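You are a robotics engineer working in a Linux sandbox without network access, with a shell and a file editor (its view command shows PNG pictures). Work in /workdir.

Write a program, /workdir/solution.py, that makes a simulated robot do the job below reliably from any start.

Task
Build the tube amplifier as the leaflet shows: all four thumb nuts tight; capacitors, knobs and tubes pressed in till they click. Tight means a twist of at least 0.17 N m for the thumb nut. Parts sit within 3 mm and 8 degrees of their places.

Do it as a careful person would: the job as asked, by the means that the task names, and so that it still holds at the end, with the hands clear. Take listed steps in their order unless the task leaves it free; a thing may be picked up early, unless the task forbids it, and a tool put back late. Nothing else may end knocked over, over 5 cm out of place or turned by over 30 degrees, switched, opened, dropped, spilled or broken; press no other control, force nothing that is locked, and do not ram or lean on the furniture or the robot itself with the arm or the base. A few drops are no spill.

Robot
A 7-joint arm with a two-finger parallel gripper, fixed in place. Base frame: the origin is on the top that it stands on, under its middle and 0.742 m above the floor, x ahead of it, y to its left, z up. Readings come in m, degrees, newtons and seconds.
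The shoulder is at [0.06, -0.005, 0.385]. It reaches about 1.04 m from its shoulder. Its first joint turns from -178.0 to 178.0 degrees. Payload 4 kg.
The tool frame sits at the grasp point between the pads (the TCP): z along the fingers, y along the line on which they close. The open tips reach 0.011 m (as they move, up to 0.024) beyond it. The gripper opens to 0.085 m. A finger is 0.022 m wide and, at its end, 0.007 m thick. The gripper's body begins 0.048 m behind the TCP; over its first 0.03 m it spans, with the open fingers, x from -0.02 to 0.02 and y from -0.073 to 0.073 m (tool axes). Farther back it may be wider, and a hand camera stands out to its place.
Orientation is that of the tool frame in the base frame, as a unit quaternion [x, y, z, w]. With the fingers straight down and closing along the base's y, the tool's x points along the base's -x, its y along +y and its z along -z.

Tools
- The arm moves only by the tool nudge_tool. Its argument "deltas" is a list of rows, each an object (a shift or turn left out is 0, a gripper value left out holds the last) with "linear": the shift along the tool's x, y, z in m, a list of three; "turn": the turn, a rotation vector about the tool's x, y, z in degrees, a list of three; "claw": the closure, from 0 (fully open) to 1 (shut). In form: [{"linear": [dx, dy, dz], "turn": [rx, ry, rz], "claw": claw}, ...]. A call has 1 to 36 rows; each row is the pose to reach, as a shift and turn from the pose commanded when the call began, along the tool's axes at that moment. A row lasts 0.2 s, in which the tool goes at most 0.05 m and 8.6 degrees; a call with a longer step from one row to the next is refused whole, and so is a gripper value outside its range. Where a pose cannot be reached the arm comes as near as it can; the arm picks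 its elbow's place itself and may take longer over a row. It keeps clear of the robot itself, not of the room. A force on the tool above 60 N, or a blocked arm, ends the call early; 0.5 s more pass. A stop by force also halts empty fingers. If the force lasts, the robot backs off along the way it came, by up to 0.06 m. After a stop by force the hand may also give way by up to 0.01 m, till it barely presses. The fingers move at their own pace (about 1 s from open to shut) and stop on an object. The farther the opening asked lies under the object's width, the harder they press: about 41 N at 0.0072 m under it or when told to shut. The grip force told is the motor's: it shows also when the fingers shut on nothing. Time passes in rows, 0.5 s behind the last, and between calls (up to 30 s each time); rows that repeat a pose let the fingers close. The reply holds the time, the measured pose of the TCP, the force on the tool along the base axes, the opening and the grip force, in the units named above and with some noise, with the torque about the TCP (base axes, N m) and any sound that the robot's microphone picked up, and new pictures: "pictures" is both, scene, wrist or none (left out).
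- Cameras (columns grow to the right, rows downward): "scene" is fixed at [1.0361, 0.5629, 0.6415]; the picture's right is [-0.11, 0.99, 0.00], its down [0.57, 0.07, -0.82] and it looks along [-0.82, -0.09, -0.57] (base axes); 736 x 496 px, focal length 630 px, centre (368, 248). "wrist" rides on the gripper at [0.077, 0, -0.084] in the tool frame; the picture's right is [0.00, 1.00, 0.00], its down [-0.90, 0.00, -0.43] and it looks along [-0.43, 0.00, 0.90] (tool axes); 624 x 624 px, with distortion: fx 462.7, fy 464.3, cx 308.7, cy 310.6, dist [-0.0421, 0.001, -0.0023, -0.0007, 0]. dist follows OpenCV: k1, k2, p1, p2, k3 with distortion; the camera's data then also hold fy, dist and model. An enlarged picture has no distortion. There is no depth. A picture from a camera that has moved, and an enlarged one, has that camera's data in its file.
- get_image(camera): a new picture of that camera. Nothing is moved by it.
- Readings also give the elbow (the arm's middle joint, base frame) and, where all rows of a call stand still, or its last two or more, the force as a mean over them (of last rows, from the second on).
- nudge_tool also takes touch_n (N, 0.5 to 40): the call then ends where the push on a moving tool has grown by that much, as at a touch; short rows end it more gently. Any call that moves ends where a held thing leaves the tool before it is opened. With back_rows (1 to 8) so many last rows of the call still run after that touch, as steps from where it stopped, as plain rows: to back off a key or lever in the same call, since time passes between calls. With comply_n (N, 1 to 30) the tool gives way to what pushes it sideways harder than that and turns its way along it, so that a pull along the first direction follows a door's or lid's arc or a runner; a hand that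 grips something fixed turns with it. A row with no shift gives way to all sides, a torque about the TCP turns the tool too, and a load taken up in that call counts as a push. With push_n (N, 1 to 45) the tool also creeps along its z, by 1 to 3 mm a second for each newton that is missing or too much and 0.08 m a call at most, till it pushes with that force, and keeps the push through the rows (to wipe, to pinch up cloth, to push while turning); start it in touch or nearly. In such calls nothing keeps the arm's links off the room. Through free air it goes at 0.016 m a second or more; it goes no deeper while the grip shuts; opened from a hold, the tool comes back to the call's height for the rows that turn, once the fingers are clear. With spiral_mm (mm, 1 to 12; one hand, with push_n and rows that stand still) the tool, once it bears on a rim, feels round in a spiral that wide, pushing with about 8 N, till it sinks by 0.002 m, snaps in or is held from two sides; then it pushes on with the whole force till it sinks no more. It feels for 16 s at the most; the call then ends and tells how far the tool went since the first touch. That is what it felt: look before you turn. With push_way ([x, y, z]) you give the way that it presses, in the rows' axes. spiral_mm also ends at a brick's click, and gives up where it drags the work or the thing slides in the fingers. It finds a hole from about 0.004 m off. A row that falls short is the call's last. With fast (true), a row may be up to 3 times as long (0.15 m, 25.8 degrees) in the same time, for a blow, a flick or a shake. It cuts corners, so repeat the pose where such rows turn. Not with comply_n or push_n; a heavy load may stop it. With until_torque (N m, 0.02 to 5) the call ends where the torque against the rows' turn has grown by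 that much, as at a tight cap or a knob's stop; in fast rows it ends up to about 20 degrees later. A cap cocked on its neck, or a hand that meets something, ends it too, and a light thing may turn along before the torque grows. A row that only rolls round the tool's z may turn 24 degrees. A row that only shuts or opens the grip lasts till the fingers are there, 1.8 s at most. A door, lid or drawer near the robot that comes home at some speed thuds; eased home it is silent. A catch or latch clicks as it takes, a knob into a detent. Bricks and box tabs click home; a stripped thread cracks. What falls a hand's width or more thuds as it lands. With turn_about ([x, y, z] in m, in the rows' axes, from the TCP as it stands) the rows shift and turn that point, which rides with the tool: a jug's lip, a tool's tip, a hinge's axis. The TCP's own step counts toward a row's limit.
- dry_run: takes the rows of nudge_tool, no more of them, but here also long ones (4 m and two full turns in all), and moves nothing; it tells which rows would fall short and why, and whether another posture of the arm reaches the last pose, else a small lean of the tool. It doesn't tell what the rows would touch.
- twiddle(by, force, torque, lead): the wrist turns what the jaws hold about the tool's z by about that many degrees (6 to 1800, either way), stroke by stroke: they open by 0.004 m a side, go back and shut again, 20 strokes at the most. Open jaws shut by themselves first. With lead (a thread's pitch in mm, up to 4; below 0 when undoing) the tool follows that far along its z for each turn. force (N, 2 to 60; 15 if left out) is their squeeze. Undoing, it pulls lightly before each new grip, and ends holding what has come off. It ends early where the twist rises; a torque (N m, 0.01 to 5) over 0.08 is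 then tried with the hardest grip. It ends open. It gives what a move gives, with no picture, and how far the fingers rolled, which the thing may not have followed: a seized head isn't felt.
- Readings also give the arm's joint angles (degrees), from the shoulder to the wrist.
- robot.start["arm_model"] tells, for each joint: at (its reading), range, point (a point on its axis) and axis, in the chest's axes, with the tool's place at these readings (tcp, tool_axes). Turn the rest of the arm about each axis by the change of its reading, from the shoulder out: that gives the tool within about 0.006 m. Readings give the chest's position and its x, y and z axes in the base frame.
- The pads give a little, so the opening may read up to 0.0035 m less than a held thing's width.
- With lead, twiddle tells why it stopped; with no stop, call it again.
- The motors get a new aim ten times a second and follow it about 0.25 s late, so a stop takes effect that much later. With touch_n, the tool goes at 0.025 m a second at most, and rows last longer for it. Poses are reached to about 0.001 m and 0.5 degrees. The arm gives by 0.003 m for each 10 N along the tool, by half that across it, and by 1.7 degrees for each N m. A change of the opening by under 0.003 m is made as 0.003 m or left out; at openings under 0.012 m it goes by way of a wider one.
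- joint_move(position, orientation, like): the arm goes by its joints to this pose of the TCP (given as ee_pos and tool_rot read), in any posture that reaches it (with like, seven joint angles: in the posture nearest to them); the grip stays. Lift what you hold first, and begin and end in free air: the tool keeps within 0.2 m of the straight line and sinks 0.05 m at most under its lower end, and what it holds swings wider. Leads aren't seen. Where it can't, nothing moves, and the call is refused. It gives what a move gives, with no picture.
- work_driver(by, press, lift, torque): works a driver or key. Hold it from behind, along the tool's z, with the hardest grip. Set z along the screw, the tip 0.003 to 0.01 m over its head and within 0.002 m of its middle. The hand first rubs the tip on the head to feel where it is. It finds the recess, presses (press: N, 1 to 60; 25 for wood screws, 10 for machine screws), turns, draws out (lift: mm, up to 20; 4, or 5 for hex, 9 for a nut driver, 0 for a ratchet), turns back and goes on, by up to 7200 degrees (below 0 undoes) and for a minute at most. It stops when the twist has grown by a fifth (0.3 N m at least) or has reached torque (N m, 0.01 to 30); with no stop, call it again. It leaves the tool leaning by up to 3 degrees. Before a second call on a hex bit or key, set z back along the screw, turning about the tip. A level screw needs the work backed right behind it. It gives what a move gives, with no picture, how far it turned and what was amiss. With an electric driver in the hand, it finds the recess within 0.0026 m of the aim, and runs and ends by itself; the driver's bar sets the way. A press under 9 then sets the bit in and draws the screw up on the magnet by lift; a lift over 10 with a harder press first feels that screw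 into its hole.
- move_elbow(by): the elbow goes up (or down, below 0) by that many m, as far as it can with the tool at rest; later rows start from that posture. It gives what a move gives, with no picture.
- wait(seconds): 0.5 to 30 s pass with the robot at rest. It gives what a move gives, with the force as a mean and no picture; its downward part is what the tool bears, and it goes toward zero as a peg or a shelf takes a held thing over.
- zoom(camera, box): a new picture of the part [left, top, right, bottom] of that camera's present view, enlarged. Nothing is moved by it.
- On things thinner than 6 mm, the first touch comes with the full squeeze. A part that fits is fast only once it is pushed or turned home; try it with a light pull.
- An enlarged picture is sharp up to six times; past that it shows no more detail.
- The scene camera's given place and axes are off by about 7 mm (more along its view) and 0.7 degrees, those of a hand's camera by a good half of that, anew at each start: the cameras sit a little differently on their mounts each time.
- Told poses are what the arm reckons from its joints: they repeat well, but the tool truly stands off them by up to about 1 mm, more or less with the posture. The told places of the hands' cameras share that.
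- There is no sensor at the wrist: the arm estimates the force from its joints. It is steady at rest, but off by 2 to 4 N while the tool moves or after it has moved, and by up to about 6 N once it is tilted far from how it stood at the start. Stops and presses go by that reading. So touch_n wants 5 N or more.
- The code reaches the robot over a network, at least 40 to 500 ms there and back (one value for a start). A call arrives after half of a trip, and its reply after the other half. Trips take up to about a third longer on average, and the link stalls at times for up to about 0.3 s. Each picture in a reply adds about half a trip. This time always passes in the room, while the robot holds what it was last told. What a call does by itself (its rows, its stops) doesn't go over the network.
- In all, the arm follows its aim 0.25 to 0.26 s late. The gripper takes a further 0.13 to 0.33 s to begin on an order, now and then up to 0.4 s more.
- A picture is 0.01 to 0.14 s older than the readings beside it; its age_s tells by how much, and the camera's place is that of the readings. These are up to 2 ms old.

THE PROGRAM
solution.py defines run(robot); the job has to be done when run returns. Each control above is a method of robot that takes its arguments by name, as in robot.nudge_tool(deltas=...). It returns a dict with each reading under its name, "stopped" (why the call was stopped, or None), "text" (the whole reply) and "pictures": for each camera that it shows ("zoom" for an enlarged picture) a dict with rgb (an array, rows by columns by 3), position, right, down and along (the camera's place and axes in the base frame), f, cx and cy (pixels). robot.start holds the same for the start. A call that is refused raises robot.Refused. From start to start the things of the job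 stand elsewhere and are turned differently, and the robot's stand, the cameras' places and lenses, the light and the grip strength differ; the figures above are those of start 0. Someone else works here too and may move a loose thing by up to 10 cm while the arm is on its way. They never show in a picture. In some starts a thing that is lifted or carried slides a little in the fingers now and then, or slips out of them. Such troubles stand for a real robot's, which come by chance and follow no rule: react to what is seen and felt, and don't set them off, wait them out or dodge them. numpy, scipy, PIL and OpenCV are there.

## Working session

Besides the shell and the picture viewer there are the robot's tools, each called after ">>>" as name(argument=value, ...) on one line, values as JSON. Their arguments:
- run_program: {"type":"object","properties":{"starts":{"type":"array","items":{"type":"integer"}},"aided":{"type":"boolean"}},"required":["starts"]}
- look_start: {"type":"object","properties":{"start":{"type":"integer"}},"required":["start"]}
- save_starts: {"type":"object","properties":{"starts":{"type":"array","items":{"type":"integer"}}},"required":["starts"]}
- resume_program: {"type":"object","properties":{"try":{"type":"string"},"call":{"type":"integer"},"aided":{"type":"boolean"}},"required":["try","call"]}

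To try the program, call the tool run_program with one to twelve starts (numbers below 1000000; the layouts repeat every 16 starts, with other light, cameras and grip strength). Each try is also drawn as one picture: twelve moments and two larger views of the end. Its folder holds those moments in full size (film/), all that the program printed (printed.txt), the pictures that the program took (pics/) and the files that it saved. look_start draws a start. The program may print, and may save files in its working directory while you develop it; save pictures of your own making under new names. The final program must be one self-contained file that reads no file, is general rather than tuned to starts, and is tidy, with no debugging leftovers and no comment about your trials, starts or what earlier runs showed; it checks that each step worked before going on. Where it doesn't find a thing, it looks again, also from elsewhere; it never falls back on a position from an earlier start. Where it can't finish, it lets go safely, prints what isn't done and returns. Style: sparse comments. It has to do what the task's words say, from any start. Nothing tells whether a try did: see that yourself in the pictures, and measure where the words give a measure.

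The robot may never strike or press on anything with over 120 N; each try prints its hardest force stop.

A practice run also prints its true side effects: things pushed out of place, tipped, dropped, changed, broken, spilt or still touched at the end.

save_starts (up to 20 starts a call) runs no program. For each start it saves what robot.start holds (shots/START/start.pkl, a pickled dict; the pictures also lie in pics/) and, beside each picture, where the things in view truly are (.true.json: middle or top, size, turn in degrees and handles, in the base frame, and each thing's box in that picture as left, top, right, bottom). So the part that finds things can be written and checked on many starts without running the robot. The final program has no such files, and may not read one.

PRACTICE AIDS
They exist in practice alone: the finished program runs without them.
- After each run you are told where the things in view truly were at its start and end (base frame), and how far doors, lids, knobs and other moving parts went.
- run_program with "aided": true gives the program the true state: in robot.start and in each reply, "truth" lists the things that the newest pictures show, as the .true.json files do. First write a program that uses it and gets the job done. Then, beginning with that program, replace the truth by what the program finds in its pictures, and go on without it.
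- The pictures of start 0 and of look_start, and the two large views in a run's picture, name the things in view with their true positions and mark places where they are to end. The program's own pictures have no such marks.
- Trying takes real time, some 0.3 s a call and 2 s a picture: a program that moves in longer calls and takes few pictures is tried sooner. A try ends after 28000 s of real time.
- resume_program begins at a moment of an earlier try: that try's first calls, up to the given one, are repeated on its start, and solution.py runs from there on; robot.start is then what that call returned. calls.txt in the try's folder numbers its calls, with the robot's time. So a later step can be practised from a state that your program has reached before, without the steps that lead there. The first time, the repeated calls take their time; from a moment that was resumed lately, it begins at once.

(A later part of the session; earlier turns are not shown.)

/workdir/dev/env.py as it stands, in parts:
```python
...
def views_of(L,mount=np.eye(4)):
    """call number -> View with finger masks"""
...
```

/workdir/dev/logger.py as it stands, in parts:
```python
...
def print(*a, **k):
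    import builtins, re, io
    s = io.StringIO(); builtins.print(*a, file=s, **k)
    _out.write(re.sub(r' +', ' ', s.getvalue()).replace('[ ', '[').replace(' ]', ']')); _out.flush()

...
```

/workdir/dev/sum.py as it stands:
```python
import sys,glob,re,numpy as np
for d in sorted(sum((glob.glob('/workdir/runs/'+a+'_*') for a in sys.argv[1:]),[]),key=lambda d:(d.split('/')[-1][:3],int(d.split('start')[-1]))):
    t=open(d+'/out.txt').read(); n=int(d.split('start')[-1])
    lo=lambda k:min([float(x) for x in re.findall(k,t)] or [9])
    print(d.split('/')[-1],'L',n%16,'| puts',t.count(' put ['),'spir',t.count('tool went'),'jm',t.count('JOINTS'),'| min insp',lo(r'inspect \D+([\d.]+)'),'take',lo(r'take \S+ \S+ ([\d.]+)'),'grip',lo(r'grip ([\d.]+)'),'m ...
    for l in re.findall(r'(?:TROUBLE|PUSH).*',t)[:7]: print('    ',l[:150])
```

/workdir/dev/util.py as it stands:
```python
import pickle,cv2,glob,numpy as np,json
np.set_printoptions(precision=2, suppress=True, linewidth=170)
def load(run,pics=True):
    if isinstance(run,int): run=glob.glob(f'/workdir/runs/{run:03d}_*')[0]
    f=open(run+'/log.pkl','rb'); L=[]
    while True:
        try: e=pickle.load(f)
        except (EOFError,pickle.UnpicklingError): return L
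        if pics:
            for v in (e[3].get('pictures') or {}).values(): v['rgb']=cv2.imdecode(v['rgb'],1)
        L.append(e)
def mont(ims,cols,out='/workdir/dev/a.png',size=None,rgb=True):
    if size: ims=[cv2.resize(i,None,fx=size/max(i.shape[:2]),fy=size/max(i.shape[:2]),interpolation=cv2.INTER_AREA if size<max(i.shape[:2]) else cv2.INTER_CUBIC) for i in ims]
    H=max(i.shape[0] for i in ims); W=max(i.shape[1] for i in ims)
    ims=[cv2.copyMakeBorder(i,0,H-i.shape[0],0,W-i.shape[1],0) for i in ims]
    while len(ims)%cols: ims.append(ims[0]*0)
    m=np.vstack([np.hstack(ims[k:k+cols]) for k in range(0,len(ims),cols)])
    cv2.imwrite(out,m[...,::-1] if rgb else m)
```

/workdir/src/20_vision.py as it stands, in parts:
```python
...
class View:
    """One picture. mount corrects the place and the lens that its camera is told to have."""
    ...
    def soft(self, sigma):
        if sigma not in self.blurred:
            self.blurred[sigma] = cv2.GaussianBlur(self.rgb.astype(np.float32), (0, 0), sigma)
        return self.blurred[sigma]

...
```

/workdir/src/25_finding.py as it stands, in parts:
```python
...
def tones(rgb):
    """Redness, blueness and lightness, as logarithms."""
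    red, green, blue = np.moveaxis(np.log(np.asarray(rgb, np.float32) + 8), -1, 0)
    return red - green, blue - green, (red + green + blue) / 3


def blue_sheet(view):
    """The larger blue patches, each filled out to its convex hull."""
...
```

>>> run_program(starts=[115,116,117,118,121,124,126,127])

```text
start 115: the program ran to its end; ended at 2093 s after 841 calls; force stops 0; side effects: none; picture: runs/031_start115/film.png
truly, at the start (base frame, m): amplifier plinth middle [0.413, 0.408, 0.046], turned 10.0 degrees; circuit board middle [0.144, 0.43, 0.032], turned 10.0 degrees; cover plate middle [0.675, 0.471, 0.027], turned 10.0 degrees; brass spacer middle [0.177, 0.193, 0.006], turned 9.0 degrees; brass spacer middle [0.144, 0.293, 0.023], turned 10.0 degrees; brass spacer middle [0.477, 0.182, 0.014], turned -100.0 degrees; brass spacer middle [0.353, 0.206, 0.014], turned -111.0 degrees; capacitor middle [0.38, 0.534, 0.018], turned -34.0 degrees; capacitor middle [0.3, 0.54, 0.018], turned 44.0 degrees; thumb nut middle [0.623, 0.321, 0.015], turned -74.0 degrees; thumb nut middle [0.634, 0.253, 0.006], turned -81.0 degrees; thumb nut middle [0.847, 0.361, 0.015], turned 163.0 degrees; thumb nut middle [0.671, 0.152, 0.006], turned -98.0 degrees; amplifier tube middle [0.484, 0.568, 0.022], turned 19.0 degrees; amplifier tube middle [0.641, 0.576, 0.047], turned 10.0 degrees; control knob middle [0.284, 0.155, 0.008], turned 141.0 degrees
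truly, at the end (base frame, m): amplifier plinth middle [0.412, 0.408, 0.046], turned 10.0 degrees; circuit board middle [0.413, 0.409, 0.063], turned 10.0 degrees; cover plate middle [0.412, 0.409, 0.089], turned 10.0 degrees; brass spacer middle [0.507, 0.378, 0.056], turned -132.0 degrees; brass spacer middle [0.334, 0.348, 0.056], turned -17.0 degrees; brass spacer middle [0.492, 0.469, 0.056], turned -65.0 degrees; thumb nut middle [0.318, 0.438, 0.079], turned -57.0 degrees; thumb nut middle [0.491, 0.469, 0.079], turned -78.0 degrees; thumb nut middle [0.334, 0.347, 0.079], turned 40.0 degrees; thumb nut middle [0.507, 0.378, 0.079], turned -97.0 degrees; amplifier tube middle [0.356, 0.415, 0.101], turned -13.0 degrees; amplifier tube middle [0.464, 0.435, 0.101], turned 14.0 degrees; control knob middle [0.375, 0.366, 0.083], turned 152.0 degrees; control knob middle [0.419, 0.374, 0.083], turned -141.0 degrees; control knob middle [0.464, 0.382, 0.083], turned 160.0 degrees; project board middle [0.411, 0.418, 0.011], turned 10.0 degrees

start 116: the program ran to its end; ended at 2197 s after 758 calls; force stops 0; side effects: none; picture: runs/031_start116/film.png
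truly, at the start (base frame, m): amplifier plinth middle [0.48, 0.198, 0.039], turned -13.0 degrees; circuit board middle [0.242, 0.324, 0.025], turned -13.0 degrees; cover plate middle [0.747, 0.154, 0.021], turned -13.0 degrees; brass spacer middle [0.139, 0.208, 0.016], turned -13.0 degrees; brass spacer middle [0.188, 0.197, 0.016], turned -13.0 degrees; brass spacer middle [0.281, 0.069, 0.007], turned 79.0 degrees; brass spacer middle [0.43, -0.022, 0.007], turned 10.0 degrees; capacitor middle [0.441, 0.349, 0.011], turned 99.0 degrees; capacitor middle [0.608, 0.305, 0.011], turned -135.0 degrees; thumb nut middle [0.624, -0.031, -0.001], turned 37.0 degrees; thumb nut middle [0.732, 0.003, 0.008], turned -62.0 degrees; thumb nut middle [0.712, -0.1, -0.001], turned -107.0 degrees; thumb nut middle [0.668, 0.013, 0.008], turned 166.0 degrees; amplifier tube middle [0.554, 0.305, 0.016], turned -52.0 degrees; amplifier tube middle [0.78, 0.298, 0.016], turned 152.0 degrees; control knob middle [0.55, 0.019, 0.006], turned 111.0 degrees
truly, at the end (base frame, m): amplifier plinth middle [0.481, 0.198, 0.039], turned -13.0 degrees; circuit board middle [0.481, 0.199, 0.056], turned -13.0 degrees; cover plate middle [0.481, 0.198, 0.082], turned -13.0 degrees; brass spacer middle [0.384, 0.172, 0.05], turned 76.0 degrees; brass spacer middle [0.577, 0.224, 0.05], turned -39.0 degrees; brass spacer middle [0.557, 0.134, 0.05], turned 32.0 degrees; thumb nut middle [0.577, 0.224, 0.073], turned 53.0 degrees; thumb nut middle [0.405, 0.263, 0.073], turned -87.0 degrees; thumb nut middle [0.556, 0.134, 0.073], turned -86.0 degrees; thumb nut middle [0.385, 0.173, 0.073], turned -179.0 degrees; amplifier tube middle [0.538, 0.203, 0.094], turned 34.0 degrees;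 amplifier tube middle [0.431, 0.227, 0.094], turned 126.0 degrees; control knob middle [0.429, 0.174, 0.077], turned -121.0 degrees; control knob middle [0.473, 0.164, 0.077], turned -54.0 degrees; control knob middle [0.517, 0.154, 0.077], turned 124.0 degrees; project board middle [0.483, 0.208, 0.004], turned -13.0 degrees

start 117: the program ran to its end; ended at 1963 s after 728 calls; force stops 0; side effects: none; picture: runs/031_start117/film.png
truly, at the start (base frame, m): amplifier plinth middle [0.421, 0.419, 0.039], turned 12.0 degrees; circuit board middle [0.152, 0.435, 0.025], turned 12.0 degrees; cover plate middle [0.682, 0.489, 0.021], turned 12.0 degrees; brass spacer middle [0.106, 0.288, 0.016], turned 12.0 degrees; brass spacer middle [0.155, 0.298, 0.016], turned 12.0 degrees; brass spacer middle [0.357, 0.135, 0.007], turned -52.0 degrees; brass spacer middle [0.545, 0.325, 0.016], turned -160.0 degrees; capacitor middle [0.34, 0.535, 0.011], turned 28.0 degrees; capacitor middle [0.393, 0.559, 0.011], turned -165.0 degrees; thumb nut middle [0.604, 0.318, 0.008], turned 127.0 degrees; thumb nut middle [0.832, 0.368, 0.008], turned 39.0 degrees; thumb nut middle [0.671, 0.225, -0.001], turned 144.0 degrees; thumb nut middle [0.695, 0.303, -0.001], turned 152.0 degrees; amplifier tube middle [0.49, 0.553, 0.015], turned -174.0 degrees; amplifier tube middle [0.645, 0.593, 0.04], turned 12.0 degrees; control knob middle [0.449, 0.212, 0.002], turned 71.0 degrees
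truly, at the end (base frame, m): amplifier plinth middle [0.421, 0.42, 0.039], turned 12.0 degrees; circuit board middle [0.421, 0.42, 0.056], turned 12.0 degrees; cover plate middle [0.422, 0.42, 0.082], turned 12.0 degrees; brass spacer middle [0.517, 0.392, 0.05], turned -25.0 degrees; brass spacer middle [0.498, 0.483, 0.049], turned -148.0 degrees; thumb nut middle [0.498, 0.483, 0.072], turned 79.0 degrees; thumb nut middle [0.344, 0.357, 0.073], turned 98.0 degrees; thumb nut middle [0.326, 0.447, 0.073], turned 179.0 degrees; thumb nut middle [0.517, 0.393, 0.073], turned 86.0 degrees; amplifier tube middle [0.364, 0.425, 0.094], turned 133.0 degrees; amplifier tube middle [0.471, 0.447, 0.094], turned 19.0 degrees; control knob middle [0.384, 0.376, 0.077], turned 114.0 degrees; control knob middle [0.428, 0.385, 0.077], turned 126.0 degrees; control knob middle [0.472, 0.394, 0.077], turned -55.0 degrees; project board middle [0.419, 0.429, 0.004], turned 12.0 degrees; amplifier leaflet middle [0.365, 0.688, 0.126], turned 12.0 degrees

start 118: the program ran to its end; ended at 1982 s after 741 calls; force stops 0; side effects: none; picture: runs/031_start118/film.png
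truly, at the start (base frame, m): amplifier plinth middle [0.493, 0.274, 0.044], turned -5.0 degrees; circuit board middle [0.239, 0.364, 0.03], turned -5.0 degrees; cover plate middle [0.763, 0.267, 0.026], turned -5.0 degrees; brass spacer middle [0.154, 0.235, 0.021], turned -5.0 degrees; brass spacer middle [0.204, 0.231, 0.021], turned -5.0 degrees; brass spacer middle [0.369, 0.072, 0.012], turned -41.0 degrees; brass spacer middle [0.34, 0.095, 0.012], turned -2.0 degrees; capacitor middle [0.538, 0.384, 0.016], turned -149.0 degrees; capacitor middle [0.635, 0.402, 0.016], turned -123.0 degrees; thumb nut middle [0.641, 0.156, 0.013], turned -28.0 degrees; thumb nut middle [0.711, 0.004, 0.004], turned -95.0 degrees; thumb nut middle [0.732, 0.108, 0.013], turned -4.0 degrees; thumb nut middle [0.879, 0.12, 0.013], turned 113.0 degrees; amplifier tube middle [0.687, 0.384, 0.045], turned -5.0 degrees; amplifier tube middle [0.769, 0.417, 0.02], turned 2.0 degrees; control knob middle [0.354, 0.116, 0.009], turned 179.0 degrees
truly, at the end (base frame, m): amplifier plinth middle [0.493, 0.274, 0.044], turned -5.0 degrees; circuit board middle [0.494, 0.273, 0.061], turned -5.0 degrees; cover plate middle [0.493, 0.274, 0.087], turned -5.0 degrees; thumb nut middle [0.584, 0.313, 0.078], turned -27.0 degrees; thumb nut middle [0.577, 0.221, 0.078], turned -76.0 degrees; thumb nut middle [0.409, 0.327, 0.077], turned -16.0 degrees; thumb nut middle [0.402, 0.235, 0.078], turned 130.0 degrees; amplifier tube middle [0.55, 0.285, 0.099], turned -16.0 degrees; amplifier tube middle [0.44, 0.294, 0.099], turned 103.0 degrees; control knob middle [0.446, 0.241, 0.082], turned -20.0 degrees; control knob middle [0.536, 0.234, 0.082], turned 73.0 degrees; control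 knob middle [0.491, 0.237, 0.082], turned 10.0 degrees; project board middle [0.494, 0.284, 0.009], turned -5.0 degrees; amplifier leaflet middle [0.515, 0.548, 0.131], turned -5.0 degrees

start 121: the program ran to its end; ended at 2066 s after 781 calls; force stops 0; side effects: none; picture: runs/031_start121/film.png
truly, at the start (base frame, m): amplifier plinth middle [0.221, 0.518, 0.045], turned 34.0 degrees; circuit board middle [-0.034, 0.433, 0.032], turned 34.0 degrees; cover plate middle [0.438, 0.68, 0.027], turned 34.0 degrees; brass spacer middle [-0.022, 0.279, 0.023], turned 34.0 degrees; brass spacer middle [0.02, 0.306, 0.023], turned 34.0 degrees; brass spacer middle [0.151, 0.268, 0.006], turned 35.0 degrees; brass spacer middle [0.252, 0.386, 0.023], turned 136.0 degrees; capacitor middle [0.03, 0.562, 0.018], turned -116.0 degrees; capacitor middle [0.138, 0.608, 0.018], turned -33.0 degrees; thumb nut middle [0.468, 0.422, 0.006], turned -163.0 degrees; thumb nut middle [0.519, 0.478, 0.006], turned 65.0 degrees; thumb nut middle [0.603, 0.601, 0.015], turned -65.0 degrees; thumb nut middle [0.485, 0.562, 0.015], turned 91.0 degrees; amplifier tube middle [0.17, 0.654, 0.022], turned -164.0 degrees; amplifier tube middle [0.365, 0.763, 0.046], turned 34.0 degrees; control knob middle [0.362, 0.411, 0.008], turned 114.0 degrees
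truly, at the end (base frame, m): amplifier plinth middle [0.222, 0.518, 0.045], turned 34.0 degrees; circuit board middle [0.223, 0.518, 0.062], turned 34.0 degrees; cover plate middle [0.222, 0.518, 0.088], turned 34.0 degrees; brass spacer middle [0.321, 0.529, 0.056], turned 41.0 degrees; brass spacer middle [0.27, 0.605, 0.056], turned 13.0 degrees; brass spacer middle [0.174, 0.431, 0.056], turned -24.0 degrees; thumb nut middle [0.27, 0.605, 0.079], turned 158.0 degrees; thumb nut middle [0.123, 0.508, 0.079], turned 94.0 degrees; thumb nut middle [0.174, 0.431, 0.079], turned -13.0 degrees; thumb nut middle [0.321, 0.528, 0.079], turned 81.0 degrees; amplifier tube middle [0.168, 0.501, 0.1], turned -145.0 degrees; amplifier tube middle [0.26, 0.562, 0.1], turned 39.0 degrees; control knob middle [0.28, 0.513, 0.083], turned 15.0 degrees; control knob middle [0.242, 0.488, 0.083], turned 107.0 degrees; control knob middle [0.205, 0.464, 0.083], turned -98.0 degrees; project board middle [0.216, 0.527, 0.011], turned 34.0 degrees

start 124: the program ran to its end; ended at 88 s after 73 calls; force stops 0; side effects: none; picture: runs/031_start124/film.png
truly, at the start (base frame, m): amplifier plinth middle [0.427, 0.361, 0.044], turned 9.0 degrees; circuit board middle [0.159, 0.391, 0.03], turned 9.0 degrees; cover plate middle [0.691, 0.418, 0.026], turned 9.0 degrees; brass spacer middle [0.106, 0.246, 0.021], turned 9.0 degrees; brass spacer middle [0.155, 0.254, 0.021], turned 9.0 degrees; brass spacer middle [0.293, 0.284, 0.021], turned 22.0 degrees; brass spacer middle [0.404, 0.114, 0.012], turned 136.0 degrees; capacitor middle [0.269, 0.484, 0.016], turned 175.0 degrees; capacitor middle [0.463, 0.471, 0.016], turned -49.0 degrees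; thumb nut middle [0.636, 0.141, 0.004], turned 30.0 degrees; thumb nut middle [0.765, 0.226, 0.004], turned 168.0 degrees; thumb nut middle [0.786, 0.3, 0.013], turned -112.0 degrees; thumb nut middle [0.706, 0.193, 0.004], turned -106.0 degrees; amplifier tube middle [0.548, 0.519, 0.021], turned -166.0 degrees; amplifier tube middle [0.713, 0.588, 0.017], turned 58.0 degrees; control knob middle [0.33, 0.233, 0.016], turned -33.0 degrees
truly, at the end (base frame, m): amplifier plinth middle [0.427, 0.361, 0.044], turned 9.0 degrees; circuit board middle [0.159, 0.391, 0.03], turned 9.0 degrees; cover plate middle [0.691, 0.418, 0.026], turned 9.0 degrees; brass spacer middle [0.106, 0.246, 0.021], turned 9.0 degrees; brass spacer middle [0.155, 0.254, 0.021], turned 9.0 degrees; brass spacer middle [0.293, 0.284, 0.021], turned 22.0 degrees; brass spacer middle [0.404, 0.114, 0.012], turned 136.0 degrees; capacitor middle [0.269, 0.484, 0.016], turned 175.0 degrees; capacitor middle [0.463, 0.471, 0.016], turned -49.0 degrees; thumb nut middle [0.636, 0.141, 0.004], turned 30.0 degrees; thumb nut middle [0.765, 0.226, 0.004], turned 168.0 degrees; thumb nut middle [0.786, 0.3, 0.013], turned -112.0 degrees; thumb nut middle [0.706, 0.193, 0.004], turned -106.0 degrees; amplifier tube middle [0.548, 0.519, 0.021], turned -166.0 degrees; amplifier tube middle [0.713, 0.588, 0.017], turned 58.0 degrees; control knob middle [0.33, 0.233, 0.016], turned -33.0 degrees

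start 126: the program ran to its end; ended at 1865 s after 720 calls; force stops 0; side effects: none; picture: runs/031_start126/film.png
truly, at the start (base frame, m): amplifier plinth middle [0.366, 0.422, 0.043], turned -167.0 degrees; circuit board middle [0.077, 0.424, 0.029], turned 12.0 degrees; cover plate middle [0.607, 0.482, 0.025], turned 12.0 degrees; brass spacer middle [0.033, 0.276, 0.02], turned 12.0 degrees; brass spacer middle [0.082, 0.286, 0.02], turned 12.0 degrees; brass spacer middle [0.376, 0.249, 0.011], turned 31.0 degrees; brass spacer middle [0.334, 0.215, 0.011], turned -10.0 degrees; capacitor middle [0.315, 0.53, 0.015], turned 109.0 degrees; capacitor middle [0.348, 0.544, 0.017], turned 12.0 degrees; thumb nut middle [0.572, 0.301, 0.009], turned -100.0 degrees; thumb nut middle [0.591, 0.372, 0.012], turned 12.0 degrees; thumb nut middle [0.682, 0.323, 0.009], turned -122.0 degrees; thumb nut middle [0.621, 0.297, 0.003], turned 94.0 degrees; amplifier tube middle [0.403, 0.566, 0.019], turned -112.0 degrees; amplifier tube middle [0.558, 0.625, 0.019], turned -171.0 degrees; control knob middle [0.441, 0.226, 0.006], turned 140.0 degrees
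truly, at the end (base frame, m): amplifier plinth middle [0.366, 0.422, 0.043], turned -167.0 degrees; circuit board middle [0.367, 0.423, 0.06], turned 13.0 degrees; cover plate middle [0.367, 0.423, 0.086], turned 13.0 degrees; brass spacer middle [0.463, 0.398, 0.053], turned -26.0 degrees; brass spacer middle [0.291, 0.358, 0.053], turned -12.0 degrees; thumb nut middle [0.291, 0.358, 0.076], turned 29.0 degrees; thumb nut middle [0.27, 0.447, 0.076], turned 27.0 degrees; thumb nut middle [0.462, 0.397, 0.076], turned -6.0 degrees; thumb nut middle [0.442, 0.487, 0.076], turned 34.0 degrees; amplifier tube middle [0.417, 0.451, 0.098], turned -6.0 degrees; amplifier tube middle [0.31, 0.427, 0.098], turned 120.0 degrees; control knob middle [0.419, 0.398, 0.081], turned 113.0 degrees; control knob middle [0.331, 0.378, 0.081], turned 133.0 degrees; control knob middle [0.375, 0.388, 0.081], turned 64.0 degrees; project board middle [0.344, 0.421, 0.008], turned 12.0 degrees; amplifier leaflet middle [0.288, 0.679, 0.13], turned 12.0 degrees

start 127: the program ran to its end; ended at 2174 s after 737 calls; force stops 0; side effects: none; picture: runs/031_start127/film.png
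truly, at the start (base frame, m): amplifier plinth middle [0.45, 0.268, 0.042], turned 0.0 degrees; circuit board middle [0.206, 0.389, 0.029], turned -3.0 degrees; cover plate middle [0.733, 0.31, 0.024], turned -3.0 degrees; brass spacer middle [0.125, 0.258, 0.02], turned -3.0 degrees; brass spacer middle [0.175, 0.256, 0.02], turned -3.0 degrees; brass spacer middle [0.245, 0.173, 0.02], turned 116.0 degrees; brass spacer middle [0.275, 0.251, 0.02], turned -3.0 degrees; capacitor middle [0.399, 0.461, 0.015], turned -111.0 degrees; capacitor middle [0.602, 0.409, 0.015], turned 179.0 degrees; thumb nut middle [0.627, 0.068, 0.003], turned -33.0 degrees; thumb nut middle [0.846, 0.159, 0.012], turned -42.0 degrees; thumb nut middle [0.773, 0.137, 0.009], turned 175.0 degrees; thumb nut middle [0.73, 0.152, 0.012], turned 96.0 degrees; amplifier tube middle [0.548, 0.445, 0.019], turned 69.0 degrees; amplifier tube middle [0.723, 0.42, 0.043], turned -3.0 degrees; control knob middle [0.467, 0.095, 0.005], turned 157.0 degrees
truly, at the end (base frame, m): amplifier plinth middle [0.45, 0.268, 0.042], turned 0.0 degrees; circuit board middle [0.45, 0.267, 0.059], turned 0.0 degrees; cover plate middle [0.45, 0.268, 0.085], turned 0.0 degrees; brass spacer middle [0.537, 0.221, 0.053], turned -38.0 degrees; brass spacer middle [0.538, 0.313, 0.053], turned -38.0 degrees; brass spacer middle [0.361, 0.222, 0.053], turned 113.0 degrees; thumb nut middle [0.538, 0.313, 0.076], turned -18.0 degrees; thumb nut middle [0.362, 0.222, 0.076], turned -33.0 degrees; thumb nut middle [0.538, 0.221, 0.076], turned -38.0 degrees; thumb nut middle [0.362, 0.314, 0.076], turned 79.0 degrees; amplifier tube middle [0.396, 0.283, 0.097], turned 87.0 degrees; amplifier tube middle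 [0.506, 0.283, 0.097], turned -9.0 degrees; control knob middle [0.495, 0.231, 0.08], turned 134.0 degrees; control knob middle [0.405, 0.231, 0.08], turned -159.0 degrees; control knob middle [0.45, 0.231, 0.08], turned -51.0 degrees; project board middle [0.463, 0.318, 0.008], turned -3.0 degrees
```

```bash
cd /workdir; cat runs/031_start124/out.txt; ls runs/031_start124/pics | head -80 | tr '\n' ' '; python3 dev/sum.py 031; cat dev/fake.py; cat dev/surv.py
```

```text
survey: the mat is not to be seen
survey: the mat is not to be seen
survey: the mat is not to be seen
Not done: circuit board, capacitor, capacitor, spacer, spacer, spacer, spacer, cover plate, thumb nut, thumb nut, thumb nut, thumb nut, knob, knob, knob, tube, tube
000_scene.json 000_scene.png 000_wrist.json 000_wrist.png 003_zoom.json 003_zoom.png 006_zoom.json 006_zoom.png 008_zoom.json 008_zoom.png 011_zoom.json 011_zoom.png 013_zoom.json 013_zoom.png 015_zoom.json 015_zoom.png 018_zoom.json 018_zoom.png 020_zoom.json 020_zoom.png 023_zoom.json 023_zoom.png 025_zoom.json 025_zoom.png 028_zoom.json 028_zoom.png 030_zoom.json 030_zoom.png 032_zoom.json 032_zoom.png 035_zoom.json 035_zoom.png 037_zoom.json 037_zoom.png 039_zoom.json 039_zoom.png 042_zoom.json 042_zoom.png 044_zoom.json 044_zoom.png 046_zoom.json 046_zoom.png 049_zoom.json 049_zoom.png 051_zoom.json 051_zoom.png 054_zoom.json 054_zoom.png 056_zoom.json 056_zoom.png 059_zoom.json 059_zoom.png 061_zoom.json 061_zoom.png 063_zoom.json 063_zoom.png 066_zoom.json 066_zoom.png 068_zoom.json 068_zoom.png 071_zoom.json 071_zoom.png 073_zoom.json 073_zoom.png 075_zoom.json 075_zoom.png 078_zoom.json 078_zoom.png 080_zoom.json 080_zoom.png 082_zoom.json 082_zoom.png 085_zoom.json 085_zoom.png 087_zoom.json 087_zoom.png 031_start115 L 3 | puts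 4 spir 1 jm 6 | min insp 0.06 take 0.58 grip 0.74 mark 0.82 seat 0.69 | The amplifier is built.
     TROUBLE 569 thumb nut: the arm stopped on its way (stopped in row 10: the held thing left the tool; the commanded pose is now the measured one)
     TROUBLE 776 tube: the tube is not where it was
031_start116 L 4 | puts 4 spir 2 jm 2 | min insp 0.43 take 0.3 grip 0.73 mark 0.76 seat 0.69 | The amplifier is built.
     TROUBLE 55 circuit board: the circuit board is not where it was
031_start117 L 5 | puts 2 spir 1 jm 4 | min insp 0.04 take 0.07 grip 0.81 mark 0.83 seat 0.7 | The amplifier is built.
     TROUBLE 605 knob: the knob is not where it was
031_start118 L 6 | puts 4 spir 1 jm 4 | min insp 0.41 take 0.71 grip 0.74 mark 0.76 seat 0.69 | The amplifier is built.
031_start121 L 9 | puts 4 spir 0 jm 10 | min insp 0.19 take 0.75 grip 0.8 mark 0.75 seat 0.68 | The amplifier is built.
     TROUBLE 651 knob: the arm stopped on its way (stopped in row 8: the held thing left the tool; the commanded pose is now the measured one)
031_start124 L 12 | puts 0 spir 0 jm 0 | min insp 9 take 9 grip 9 mark 9 seat 9 | Not done: circuit board, capacitor, capacitor, spacer, spacer, spacer,
031_start126 L 14 | puts 3 spir 1 jm 3 | min insp 0.38 take 0.73 grip 0.74 mark 0.71 seat 0.7 | The amplifier is built.
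031_start127 L 15 | puts 4 spir 1 jm 1 | min insp 0.41 take 0.73 grip 0.79 mark 0.78 seat 0.71 | The amplifier is built.
# kinematic stand-in for the robot, to shake out bugs offline
from env import *
exec(open('/workdir/dev/logger.py').read().split('_out =')[0])
class Fake:
    class Refused(Exception): pass
    def __init__(s,n):
        s.start=pickle.load(open(f'/workdir/shots/{n}/start.pkl','rb')); s.r=dict(s.start); s.a=Arm(s); s.jm=0
        s.start['truth']=json.load(open(f'/workdir/shots/{n}/pics/000_scene.true.json'))['things']
    def put(s,T,q,dt):
        r=s.r=dict(s.r); r.update({'ee_pos':T[:3,3]/1000,'tool_rot':Rotation.from_matrix(T[:3,:3]).as_quat(),'joint angles':q,'time':r['time']+dt,'stopped':None,'text':''}); s.a.read(r); return r
    def nudge_tool(s,deltas,**k):
        P=[s.a.pose@pose(1000*np.array(d['linear']),rot(d['turn'])) for d in deltas]
        for a,b in zip([s.a.pose]+P,P): assert norm((a-b)[:3,3])<50 and norm(rotvec(a[:3,:3].T@b[:3,:3]))<8.6
        r=s.put(P[-1],s.a.track(s.a.joints,np.repeat(P,2,0))[-1],.7+.2*len(P))
        if 'claw' in deltas[-1]: r['finger_gap']=.0853*(1-deltas[-1]['claw'])
        return r
    def joint_move(s,position,orientation,like):
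        s.jm+=1
        return s.put(pose(1000*np.array(position),Rotation.from_quat(orientation).as_matrix()),np.array(like),1+np.abs(like-s.a.joints).max()/21)
class R: last={}; note=staticmethod(lambda *a,**k:0)
def bench_of(run,name):
    import pickle as pk
    f=Fake(0); f.start=[e for e in load(glob.glob('/workdir/runs/'+run)[0],False) if e[1]=='note:state' and e[2]['label']==name][0][2]['start']; f.r=dict(f.start); f.a=Arm(f)
    b=restore(f,run,name); L=load(glob.glob('/workdir/runs/'+run)[0],False)
    last=[e[3] for e in L if 'ee_pos' in e[3] and e[0]<=R.n][-1]; b.arm.read(last); f.a.read(last); b.arm.aim=b.arm.pose
    return b

import env as E
E.R=R; E.where=where; E.off=lambda *a:''; E.save=lambda *a:0
def quiet(): E.print=lambda *a,**k:0
# offline replay of the survey on logged wide views
from fake import *
import env
for k in ('where','off','R'): setattr(env,k,globals()[k])
env.print=lambda *a,**k:0
for run in sorted(sum((glob.glob('runs/'+a) for a in sys.argv[1:]),[])):
    L=load(run); f=Fake(0); f.start=L[0][3]; b=Bench(f); M=true_frame(f); b.mat=M.copy()
    first=notes(L,'state')[0][0]; V=views_of(L)
    wide=[V[e[0]] for e in L if e[1]=='zoom' and e[2]['box']==[0,0,624,624] and e[0]<=first][-15:]
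    it=iter(wide)
    def look(*a,**k):
        v=next(it); v.remount(np.eye(4) if b.mount is None else b.mount); return v
    b.look=look; env.find_mat=lambda b:vars(b).update(palette=Palette(wide[-9:],M),mat=M.copy()); env.feel_height=lambda b:M[2,3]-b.mat[2,3]; env.close_views=lambda *a,**k:[]
    o=[]
    def add(b,views,sh):
        F=[match_near(b,views,sh,p,12-sh.core) for p in blobs(b,views,sh,False)[:COUNTS[sh]+7]]; s=''
        P=[1000*np.array(t['centre']) for t in f.start['truth'] if KIND.get(t['name']) is sh]
        good=[k for k,(sc,T) in enumerate(F) if T is not None and (norm(P-T[:3,3]).min()<5 or sh is KNOB and sc>.45)]
        o.append(sh.name[-4:]+':'+','.join(f'{k}/{F[k][0]*100:.0f}' for k in good)+f' x{100*max([F[k][0] for k in range(len(F)) if k not in good]+[0]):.0f}')
        for k in good: b.things.append(Thing(sh,F[k][1]))
    env.add_parts=add; survey(b,0); E=inverse(M)@b.mat
    print(run[5:],E[:2,3].round(1),heading(E[:3,0]).round(2),[round(float(norm((t.T-true_pose(f.start,t.shape.name))[:3,3])),1) for t in b.things[:3]],*o)
```

```bash
cd /workdir; cat dev/env.py; python3 - <<'EOF'
import cv2,numpy as np
p='runs/031_start124/pics/'
ims=[cv2.resize(cv2.imread(p+n),(600,500)) for n in ('000_scene.png','003_zoom.png','006_zoom.png')]
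cv2.imwrite('/tmp/a.png',np.hstack(ims))
EOF
```

```text
import glob,sys
sys.path.insert(0,'/workdir/dev')
from util import *
exec(compile(''.join(open(f).read() for f in sorted(glob.glob('/workdir/src/*.py'))),'ALL','exec'))
def true_pose(r,name,k=0):
    t=[t for t in r['truth'] if name in t['name']][k]
    return pose(1000*np.r_[t['centre'][:2],t['foot_top_z'][0]],rot(t['yaw']*Z))
def draw(view,pts,img=None,k=1,col=(255,0,0)):
    if img is None: img=cv2.resize(view.rgb,None,fx=k,fy=k,interpolation=cv2.INTER_CUBIC)
    for p in (view.project(pts)+.5)*k-.5:
        if np.abs(p).max()<1e4: cv2.circle(img,(int(p[0]*16),int(p[1]*16)),14,col,-1,cv2.LINE_AA,4)
    return img
def views_of(L,mount=np.eye(4)):
    """call number -> View with finger masks"""
    V={}; gap=85
    for e in L:
        if 'finger_gap' in e[3]: gap=min(85,1000*e[3]['finger_gap'])
        if e[1]=='zoom' and e[2]['camera']=='wrist':
            v=View(e[3]['pictures']['zoom'],mount); v.tool=v.told@inverse(LENS); v.blinds=placed(hand_blinds(gap),v.tool); v.gap=gap; v.n=e[0]
            for s in v.blinds: v.cover(s.corners(1))
            V[e[0]]=v
    return V
def notes(L,name): return [(e[0],e[2]) for e in L if e[1]=='note:'+name]
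def sets(pat=('012_*','013_*','014_*','015_*')):
    for run in sorted(sum((glob.glob('/workdir/runs/'+p) for p in pat),[])):
        L=load(run); c=notes(L,'calib')
        if not c: continue
        k,c=c[0]; import os
        if not os.path.exists(run+'/cal.pkl'):
            views=[v for i,v in views_of(L,c['mount']).items() if i<=k][-5:]
            pickle.dump(fit_mount(views,c['board'],c['mount']),open(run+'/cal.pkl','wb'))
        if run.split('/')[-1]<'014': c['M']=c['M']@pose([0,10,0])
        c['board'],c['mount'],c['share']=pickle.load(open(run+'/cal.pkl','rb'))
        yield run.split('start')[-1],L,c,views_of(L,c['mount'])
_print=print
def print(*a,**k):
    import io,re
    s=io.StringIO(); _print(*a,file=s,**k); _print(re.sub(r' +',' ',s.getvalue()).replace('[ ','[').replace(' ]',']'),end='')
def wire(view,solids,img,k=1,col=(255,0,0)):
    for s in solids:
        if s.is_round:
            a=np.linspace(0,2*np.pi,25); lines=[np.c_[np.cos(a),np.sin(a),0*a+z] for z in (-1,1)]+[np.linspace([np.cos(t),np.sin(t),-1],[np.cos(t),np.sin(t),1],30) for t in a[::3]]*int(s.half[2]>100)
        else:
            C=np.array(list(itertools.product((-1,1),repeat=3))); lines=[np.linspace(a,b,12) for a in C for b in C if (b-a).sum()==2 and np.abs(b-a).sum()==2]
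        for l in lines:
            P=apply(s.T,l*s.half); P=P[(P-view.eye)@view.pose[:3,2]>30]
            if len(P)>1: cv2.polylines(img,[(((view.project(P)+.5)*k-.5)*16).astype(np.int32)],False,col,1,cv2.LINE_AA,4)
    return img
KIND={'brass spacer':SPACER,'capacitor':CAPACITOR,'thumb nut':NUT,'control knob':KNOB,'amplifier tube':TUBE}
def closes(L,V):
    G={}
    for n,k in notes(L,'close'): G.setdefault(str(k['t']),(k['t'],[]))[1].append(V[n])
    return list(G.values())
def crop(v,c,half,size=300,pts=None,txt=''):
    s=v.scale(c); k=size/(2*half*s); p=v.project(c)
    M=np.array([[k,0,size/2-k*p[0]],[0,k,size/2-k*p[1]]]); im=cv2.warpAffine(v.rgb,M,(size,size),flags=cv2.INTER_CUBIC)
    if pts is not None:
        for q in v.project(pts)@M[:,:2].T+M[:,2]: cv2.circle(im,(int(q[0]*16),int(q[1]*16)),12,(255,0,0),-1,cv2.LINE_AA,4)
    cv2.putText(im,txt,(2,12),0,.45,(255,0,255),1); return im
def opened(run):
    L=load(glob.glob('/workdir/runs/'+run)[0]); m=[e[2]['mount'] for e in L if e[1].startswith('note') and e[2].get('mount') is not None]
    return L,views_of(L,m[-1] if m else np.eye(4))
def over(v,shape,T,half=22,size=400,txt=''):
    return crop(v,T[:3,3],half,size,apply(T,seen_outline(v,shape,T,v.blinds)[0]),f'{v.n} {txt}')
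```

View /tmp/a.png

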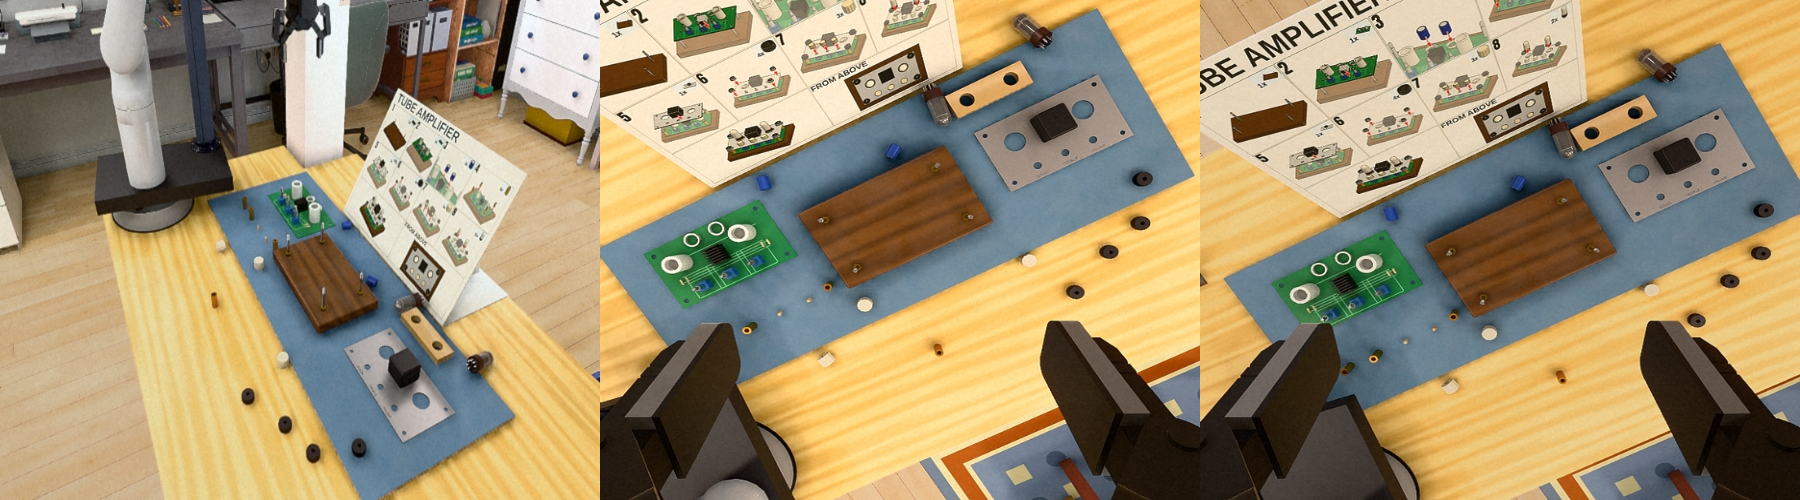

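```bash
cd /workdir; export OMP_NUM_THREADS=1; cat > dev/col.py <<'EOF'
from fake import *
L=load('runs/031_start124'); V=views_of(L); ks=list(V)[:2]
ims=[]
for v in [View(L[0][3]['pictures']['scene'],np.eye(4))]+[V[k] for k in ks]:
    r,b,l=tones(v.soft(1.5)); m=(b-r>.15)&(v.clear>0)
    print(np.percentile(r[m],[10,50,90]),np.percentile(b[m],[10,50,90]),blue_sheet(v).mean())
EOF
python3 dev/col.py; du -sh shots runs; df -h . | tail -1
```

```text
[-0.31 -0.25 -0.12] [0.1 0.16 0.19] 0.14746231
[-0.46 -0.19 -0.16] [0.03 0.1 0.13] 0.19505054
[-0.35 -0.2 -0.16] [0.06 0.1 0.13] 0.19181716
86M	shots
9.4G	runs
/dev/vda        252G   11G   71G  14% /
```

>>> save_starts(starts=[200,201,202,203,204,205,206,207,208,209,210,211,212,213,214,215,216,217,218,124])

```text
shots/200: start.pkl, pics/000_scene.true.json, pics/000_wrist.true.json
shots/201: start.pkl, pics/000_scene.true.json, pics/000_wrist.true.json
shots/202: start.pkl, pics/000_scene.true.json, pics/000_wrist.true.json
shots/203: start.pkl, pics/000_scene.true.json, pics/000_wrist.true.json
shots/204: start.pkl, pics/000_scene.true.json, pics/000_wrist.true.json
shots/205: start.pkl, pics/000_scene.true.json, pics/000_wrist.true.json
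shots/206: start.pkl, pics/000_scene.true.json, pics/000_wrist.true.json
shots/207: start.pkl, pics/000_scene.true.json, pics/000_wrist.true.json
shots/208: start.pkl, pics/000_scene.true.json, pics/000_wrist.true.json
shots/209: start.pkl, pics/000_scene.true.json, pics/000_wrist.true.json
shots/210: start.pkl, pics/000_scene.true.json, pics/000_wrist.true.json
shots/211: start.pkl, pics/000_scene.true.json, pics/000_wrist.true.json
shots/212: start.pkl, pics/000_scene.true.json, pics/000_wrist.true.json
shots/213: start.pkl, pics/000_scene.true.json, pics/000_wrist.true.json
shots/214: start.pkl, pics/000_scene.true.json, pics/000_wrist.true.json
shots/215: start.pkl, pics/000_scene.true.json, pics/000_wrist.true.json
shots/216: start.pkl, pics/000_scene.true.json, pics/000_wrist.true.json
shots/217: start.pkl, pics/000_scene.true.json, pics/000_wrist.true.json
shots/218: start.pkl, pics/000_scene.true.json, pics/000_wrist.true.json
shots/124: start.pkl, pics/000_scene.true.json, pics/000_wrist.true.json
```

>>> save_starts(starts=[219,220,221,222,223,224,225,226,227,228,229,230,231,232,233,234,235,236,237,238])

```text
shots/219: start.pkl, pics/000_scene.true.json, pics/000_wrist.true.json
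shots/220: start.pkl, pics/000_scene.true.json, pics/000_wrist.true.json
shots/221: start.pkl, pics/000_scene.true.json, pics/000_wrist.true.json
shots/222: start.pkl, pics/000_scene.true.json, pics/000_wrist.true.json
shots/223: start.pkl, pics/000_scene.true.json, pics/000_wrist.true.json
shots/224: start.pkl, pics/000_scene.true.json, pics/000_wrist.true.json
shots/225: start.pkl, pics/000_scene.true.json, pics/000_wrist.true.json
shots/226: start.pkl, pics/000_scene.true.json, pics/000_wrist.true.json
shots/227: start.pkl, pics/000_scene.true.json, pics/000_wrist.true.json
shots/228: start.pkl, pics/000_scene.true.json, pics/000_wrist.true.json
shots/229: start.pkl, pics/000_scene.true.json, pics/000_wrist.true.json
shots/230: start.pkl, pics/000_scene.true.json, pics/000_wrist.true.json
shots/231: start.pkl, pics/000_scene.true.json, pics/000_wrist.true.json
shots/232: start.pkl, pics/000_scene.true.json, pics/000_wrist.true.json
shots/233: start.pkl, pics/000_scene.true.json, pics/000_wrist.true.json
shots/234: start.pkl, pics/000_scene.true.json, pics/000_wrist.true.json
shots/235: start.pkl, pics/000_scene.true.json, pics/000_wrist.true.json
shots/236: start.pkl, pics/000_scene.true.json, pics/000_wrist.true.json
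shots/237: start.pkl, pics/000_scene.true.json, pics/000_wrist.true.json
shots/238: start.pkl, pics/000_scene.true.json, pics/000_wrist.true.json
```

>>> save_starts(starts=[239,240,241,242,243,244,245,246,247,248,249,250,251,252,253,254,255,256,257,258])

```text
shots/239: start.pkl, pics/000_scene.true.json, pics/000_wrist.true.json
shots/240: start.pkl, pics/000_scene.true.json, pics/000_wrist.true.json
shots/241: start.pkl, pics/000_scene.true.json, pics/000_wrist.true.json
shots/242: start.pkl, pics/000_scene.true.json, pics/000_wrist.true.json
shots/243: start.pkl, pics/000_scene.true.json, pics/000_wrist.true.json
shots/244: start.pkl, pics/000_scene.true.json, pics/000_wrist.true.json
shots/245: start.pkl, pics/000_scene.true.json, pics/000_wrist.true.json
shots/246: start.pkl, pics/000_scene.true.json, pics/000_wrist.true.json
shots/247: start.pkl, pics/000_scene.true.json, pics/000_wrist.true.json
shots/248: start.pkl, pics/000_scene.true.json, pics/000_wrist.true.json
shots/249: start.pkl, pics/000_scene.true.json, pics/000_wrist.true.json
shots/250: start.pkl, pics/000_scene.true.json, pics/000_wrist.true.json
shots/251: start.pkl, pics/000_scene.true.json, pics/000_wrist.true.json
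shots/252: start.pkl, pics/000_scene.true.json, pics/000_wrist.true.json
shots/253: start.pkl, pics/000_scene.true.json, pics/000_wrist.true.json
shots/254: start.pkl, pics/000_scene.true.json, pics/000_wrist.true.json
shots/255: start.pkl, pics/000_scene.true.json, pics/000_wrist.true.json
shots/256: start.pkl, pics/000_scene.true.json, pics/000_wrist.true.json
shots/257: start.pkl, pics/000_scene.true.json, pics/000_wrist.true.json
shots/258: start.pkl, pics/000_scene.true.json, pics/000_wrist.true.json
```

>>> save_starts(starts=[259,260,261,262,263,264,265,266,267,268,269,270,271,272,273,274,275,276,277,278])

```text
shots/259: start.pkl, pics/000_scene.true.json, pics/000_wrist.true.json
shots/260: start.pkl, pics/000_scene.true.json, pics/000_wrist.true.json
shots/261: start.pkl, pics/000_scene.true.json, pics/000_wrist.true.json
shots/262: start.pkl, pics/000_scene.true.json, pics/000_wrist.true.json
shots/263: start.pkl, pics/000_scene.true.json, pics/000_wrist.true.json
shots/264: start.pkl, pics/000_scene.true.json, pics/000_wrist.true.json
shots/265: start.pkl, pics/000_scene.true.json, pics/000_wrist.true.json
shots/266: start.pkl, pics/000_scene.true.json, pics/000_wrist.true.json
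shots/267: start.pkl, pics/000_scene.true.json, pics/000_wrist.true.json
shots/268: start.pkl, pics/000_scene.true.json, pics/000_wrist.true.json
shots/269: start.pkl, pics/000_scene.true.json, pics/000_wrist.true.json
shots/270: start.pkl, pics/000_scene.true.json, pics/000_wrist.true.json
shots/271: start.pkl, pics/000_scene.true.json, pics/000_wrist.true.json
shots/272: start.pkl, pics/000_scene.true.json, pics/000_wrist.true.json
shots/273: start.pkl, pics/000_scene.true.json, pics/000_wrist.true.json
shots/274: start.pkl, pics/000_scene.true.json, pics/000_wrist.true.json
shots/275: start.pkl, pics/000_scene.true.json, pics/000_wrist.true.json
shots/276: start.pkl, pics/000_scene.true.json, pics/000_wrist.true.json
shots/277: start.pkl, pics/000_scene.true.json, pics/000_wrist.true.json
shots/278: start.pkl, pics/000_scene.true.json, pics/000_wrist.true.json
```

>>> save_starts(starts=[279,280,281,282,283,284,285,286,287,288,289,290,291,292,293,294,295,296,297,298])

```text
shots/279: start.pkl, pics/000_scene.true.json, pics/000_wrist.true.json
shots/280: start.pkl, pics/000_scene.true.json, pics/000_wrist.true.json
shots/281: start.pkl, pics/000_scene.true.json, pics/000_wrist.true.json
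shots/282: start.pkl, pics/000_scene.true.json, pics/000_wrist.true.json
shots/283: start.pkl, pics/000_scene.true.json, pics/000_wrist.true.json
shots/284: start.pkl, pics/000_scene.true.json, pics/000_wrist.true.json
shots/285: start.pkl, pics/000_scene.true.json, pics/000_wrist.true.json
shots/286: start.pkl, pics/000_scene.true.json, pics/000_wrist.true.json
shots/287: start.pkl, pics/000_scene.true.json, pics/000_wrist.true.json
shots/288: start.pkl, pics/000_scene.true.json, pics/000_wrist.true.json
shots/289: start.pkl, pics/000_scene.true.json, pics/000_wrist.true.json
shots/290: start.pkl, pics/000_scene.true.json, pics/000_wrist.true.json
shots/291: start.pkl, pics/000_scene.true.json, pics/000_wrist.true.json
shots/292: start.pkl, pics/000_scene.true.json, pics/000_wrist.true.json
shots/293: start.pkl, pics/000_scene.true.json, pics/000_wrist.true.json
shots/294: start.pkl, pics/000_scene.true.json, pics/000_wrist.true.json
shots/295: start.pkl, pics/000_scene.true.json, pics/000_wrist.true.json
shots/296: start.pkl, pics/000_scene.true.json, pics/000_wrist.true.json
shots/297: start.pkl, pics/000_scene.true.json, pics/000_wrist.true.json
shots/298: start.pkl, pics/000_scene.true.json, pics/000_wrist.true.json
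```

>>> save_starts(starts=[299,300,301,302,303,304,305,306,307,308,309,310,311,312,313,314,315,316,317,318])

```text
shots/299: start.pkl, pics/000_scene.true.json, pics/000_wrist.true.json
shots/300: start.pkl, pics/000_scene.true.json, pics/000_wrist.true.json
shots/301: start.pkl, pics/000_scene.true.json, pics/000_wrist.true.json
shots/302: start.pkl, pics/000_scene.true.json, pics/000_wrist.true.json
shots/303: start.pkl, pics/000_scene.true.json, pics/000_wrist.true.json
shots/304: start.pkl, pics/000_scene.true.json, pics/000_wrist.true.json
shots/305: start.pkl, pics/000_scene.true.json, pics/000_wrist.true.json
shots/306: start.pkl, pics/000_scene.true.json, pics/000_wrist.true.json
shots/307: start.pkl, pics/000_scene.true.json, pics/000_wrist.true.json
shots/308: start.pkl, pics/000_scene.true.json, pics/000_wrist.true.json
shots/309: start.pkl, pics/000_scene.true.json, pics/000_wrist.true.json
shots/310: start.pkl, pics/000_scene.true.json, pics/000_wrist.true.json
shots/311: start.pkl, pics/000_scene.true.json, pics/000_wrist.true.json
shots/312: start.pkl, pics/000_scene.true.json, pics/000_wrist.true.json
shots/313: start.pkl, pics/000_scene.true.json, pics/000_wrist.true.json
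shots/314: start.pkl, pics/000_scene.true.json, pics/000_wrist.true.json
shots/315: start.pkl, pics/000_scene.true.json, pics/000_wrist.true.json
shots/316: start.pkl, pics/000_scene.true.json, pics/000_wrist.true.json
shots/317: start.pkl, pics/000_scene.true.json, pics/000_wrist.true.json
shots/318: start.pkl, pics/000_scene.true.json, pics/000_wrist.true.json
```

>>> save_starts(starts=[319,320,321,322,323,324,325,326,327,328,329,330,331,332,333,334,335,336,337,338])

```text
shots/319: start.pkl, pics/000_scene.true.json, pics/000_wrist.true.json
shots/320: start.pkl, pics/000_scene.true.json, pics/000_wrist.true.json
shots/321: start.pkl, pics/000_scene.true.json, pics/000_wrist.true.json
shots/322: start.pkl, pics/000_scene.true.json, pics/000_wrist.true.json
shots/323: start.pkl, pics/000_scene.true.json, pics/000_wrist.true.json
shots/324: start.pkl, pics/000_scene.true.json, pics/000_wrist.true.json
shots/325: start.pkl, pics/000_scene.true.json, pics/000_wrist.true.json
shots/326: start.pkl, pics/000_scene.true.json, pics/000_wrist.true.json
shots/327: start.pkl, pics/000_scene.true.json, pics/000_wrist.true.json
shots/328: start.pkl, pics/000_scene.true.json, pics/000_wrist.true.json
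shots/329: start.pkl, pics/000_scene.true.json, pics/000_wrist.true.json
shots/330: start.pkl, pics/000_scene.true.json, pics/000_wrist.true.json
shots/331: start.pkl, pics/000_scene.true.json, pics/000_wrist.true.json
shots/332: start.pkl, pics/000_scene.true.json, pics/000_wrist.true.json
shots/333: start.pkl, pics/000_scene.true.json, pics/000_wrist.true.json
shots/334: start.pkl, pics/000_scene.true.json, pics/000_wrist.true.json
shots/335: start.pkl, pics/000_scene.true.json, pics/000_wrist.true.json
shots/336: start.pkl, pics/000_scene.true.json, pics/000_wrist.true.json
shots/337: start.pkl, pics/000_scene.true.json, pics/000_wrist.true.json
shots/338: start.pkl, pics/000_scene.true.json, pics/000_wrist.true.json
```

>>> save_starts(starts=[339,340,341,342,343,344,345,346,347,348,349,350,351,352,353,354,355,356,357,358])

```text
shots/339: start.pkl, pics/000_scene.true.json, pics/000_wrist.true.json
shots/340: start.pkl, pics/000_scene.true.json, pics/000_wrist.true.json
shots/341: start.pkl, pics/000_scene.true.json, pics/000_wrist.true.json
shots/342: start.pkl, pics/000_scene.true.json, pics/000_wrist.true.json
shots/343: start.pkl, pics/000_scene.true.json, pics/000_wrist.true.json
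shots/344: start.pkl, pics/000_scene.true.json, pics/000_wrist.true.json
shots/345: start.pkl, pics/000_scene.true.json, pics/000_wrist.true.json
shots/346: start.pkl, pics/000_scene.true.json, pics/000_wrist.true.json
shots/347: start.pkl, pics/000_scene.true.json, pics/000_wrist.true.json
shots/348: start.pkl, pics/000_scene.true.json, pics/000_wrist.true.json
shots/349: start.pkl, pics/000_scene.true.json, pics/000_wrist.true.json
shots/350: start.pkl, pics/000_scene.true.json, pics/000_wrist.true.json
shots/351: start.pkl, pics/000_scene.true.json, pics/000_wrist.true.json
shots/352: start.pkl, pics/000_scene.true.json, pics/000_wrist.true.json
shots/353: start.pkl, pics/000_scene.true.json, pics/000_wrist.true.json
shots/354: start.pkl, pics/000_scene.true.json, pics/000_wrist.true.json
shots/355: start.pkl, pics/000_scene.true.json, pics/000_wrist.true.json
shots/356: start.pkl, pics/000_scene.true.json, pics/000_wrist.true.json
shots/357: start.pkl, pics/000_scene.true.json, pics/000_wrist.true.json
shots/358: start.pkl, pics/000_scene.true.json, pics/000_wrist.true.json
```

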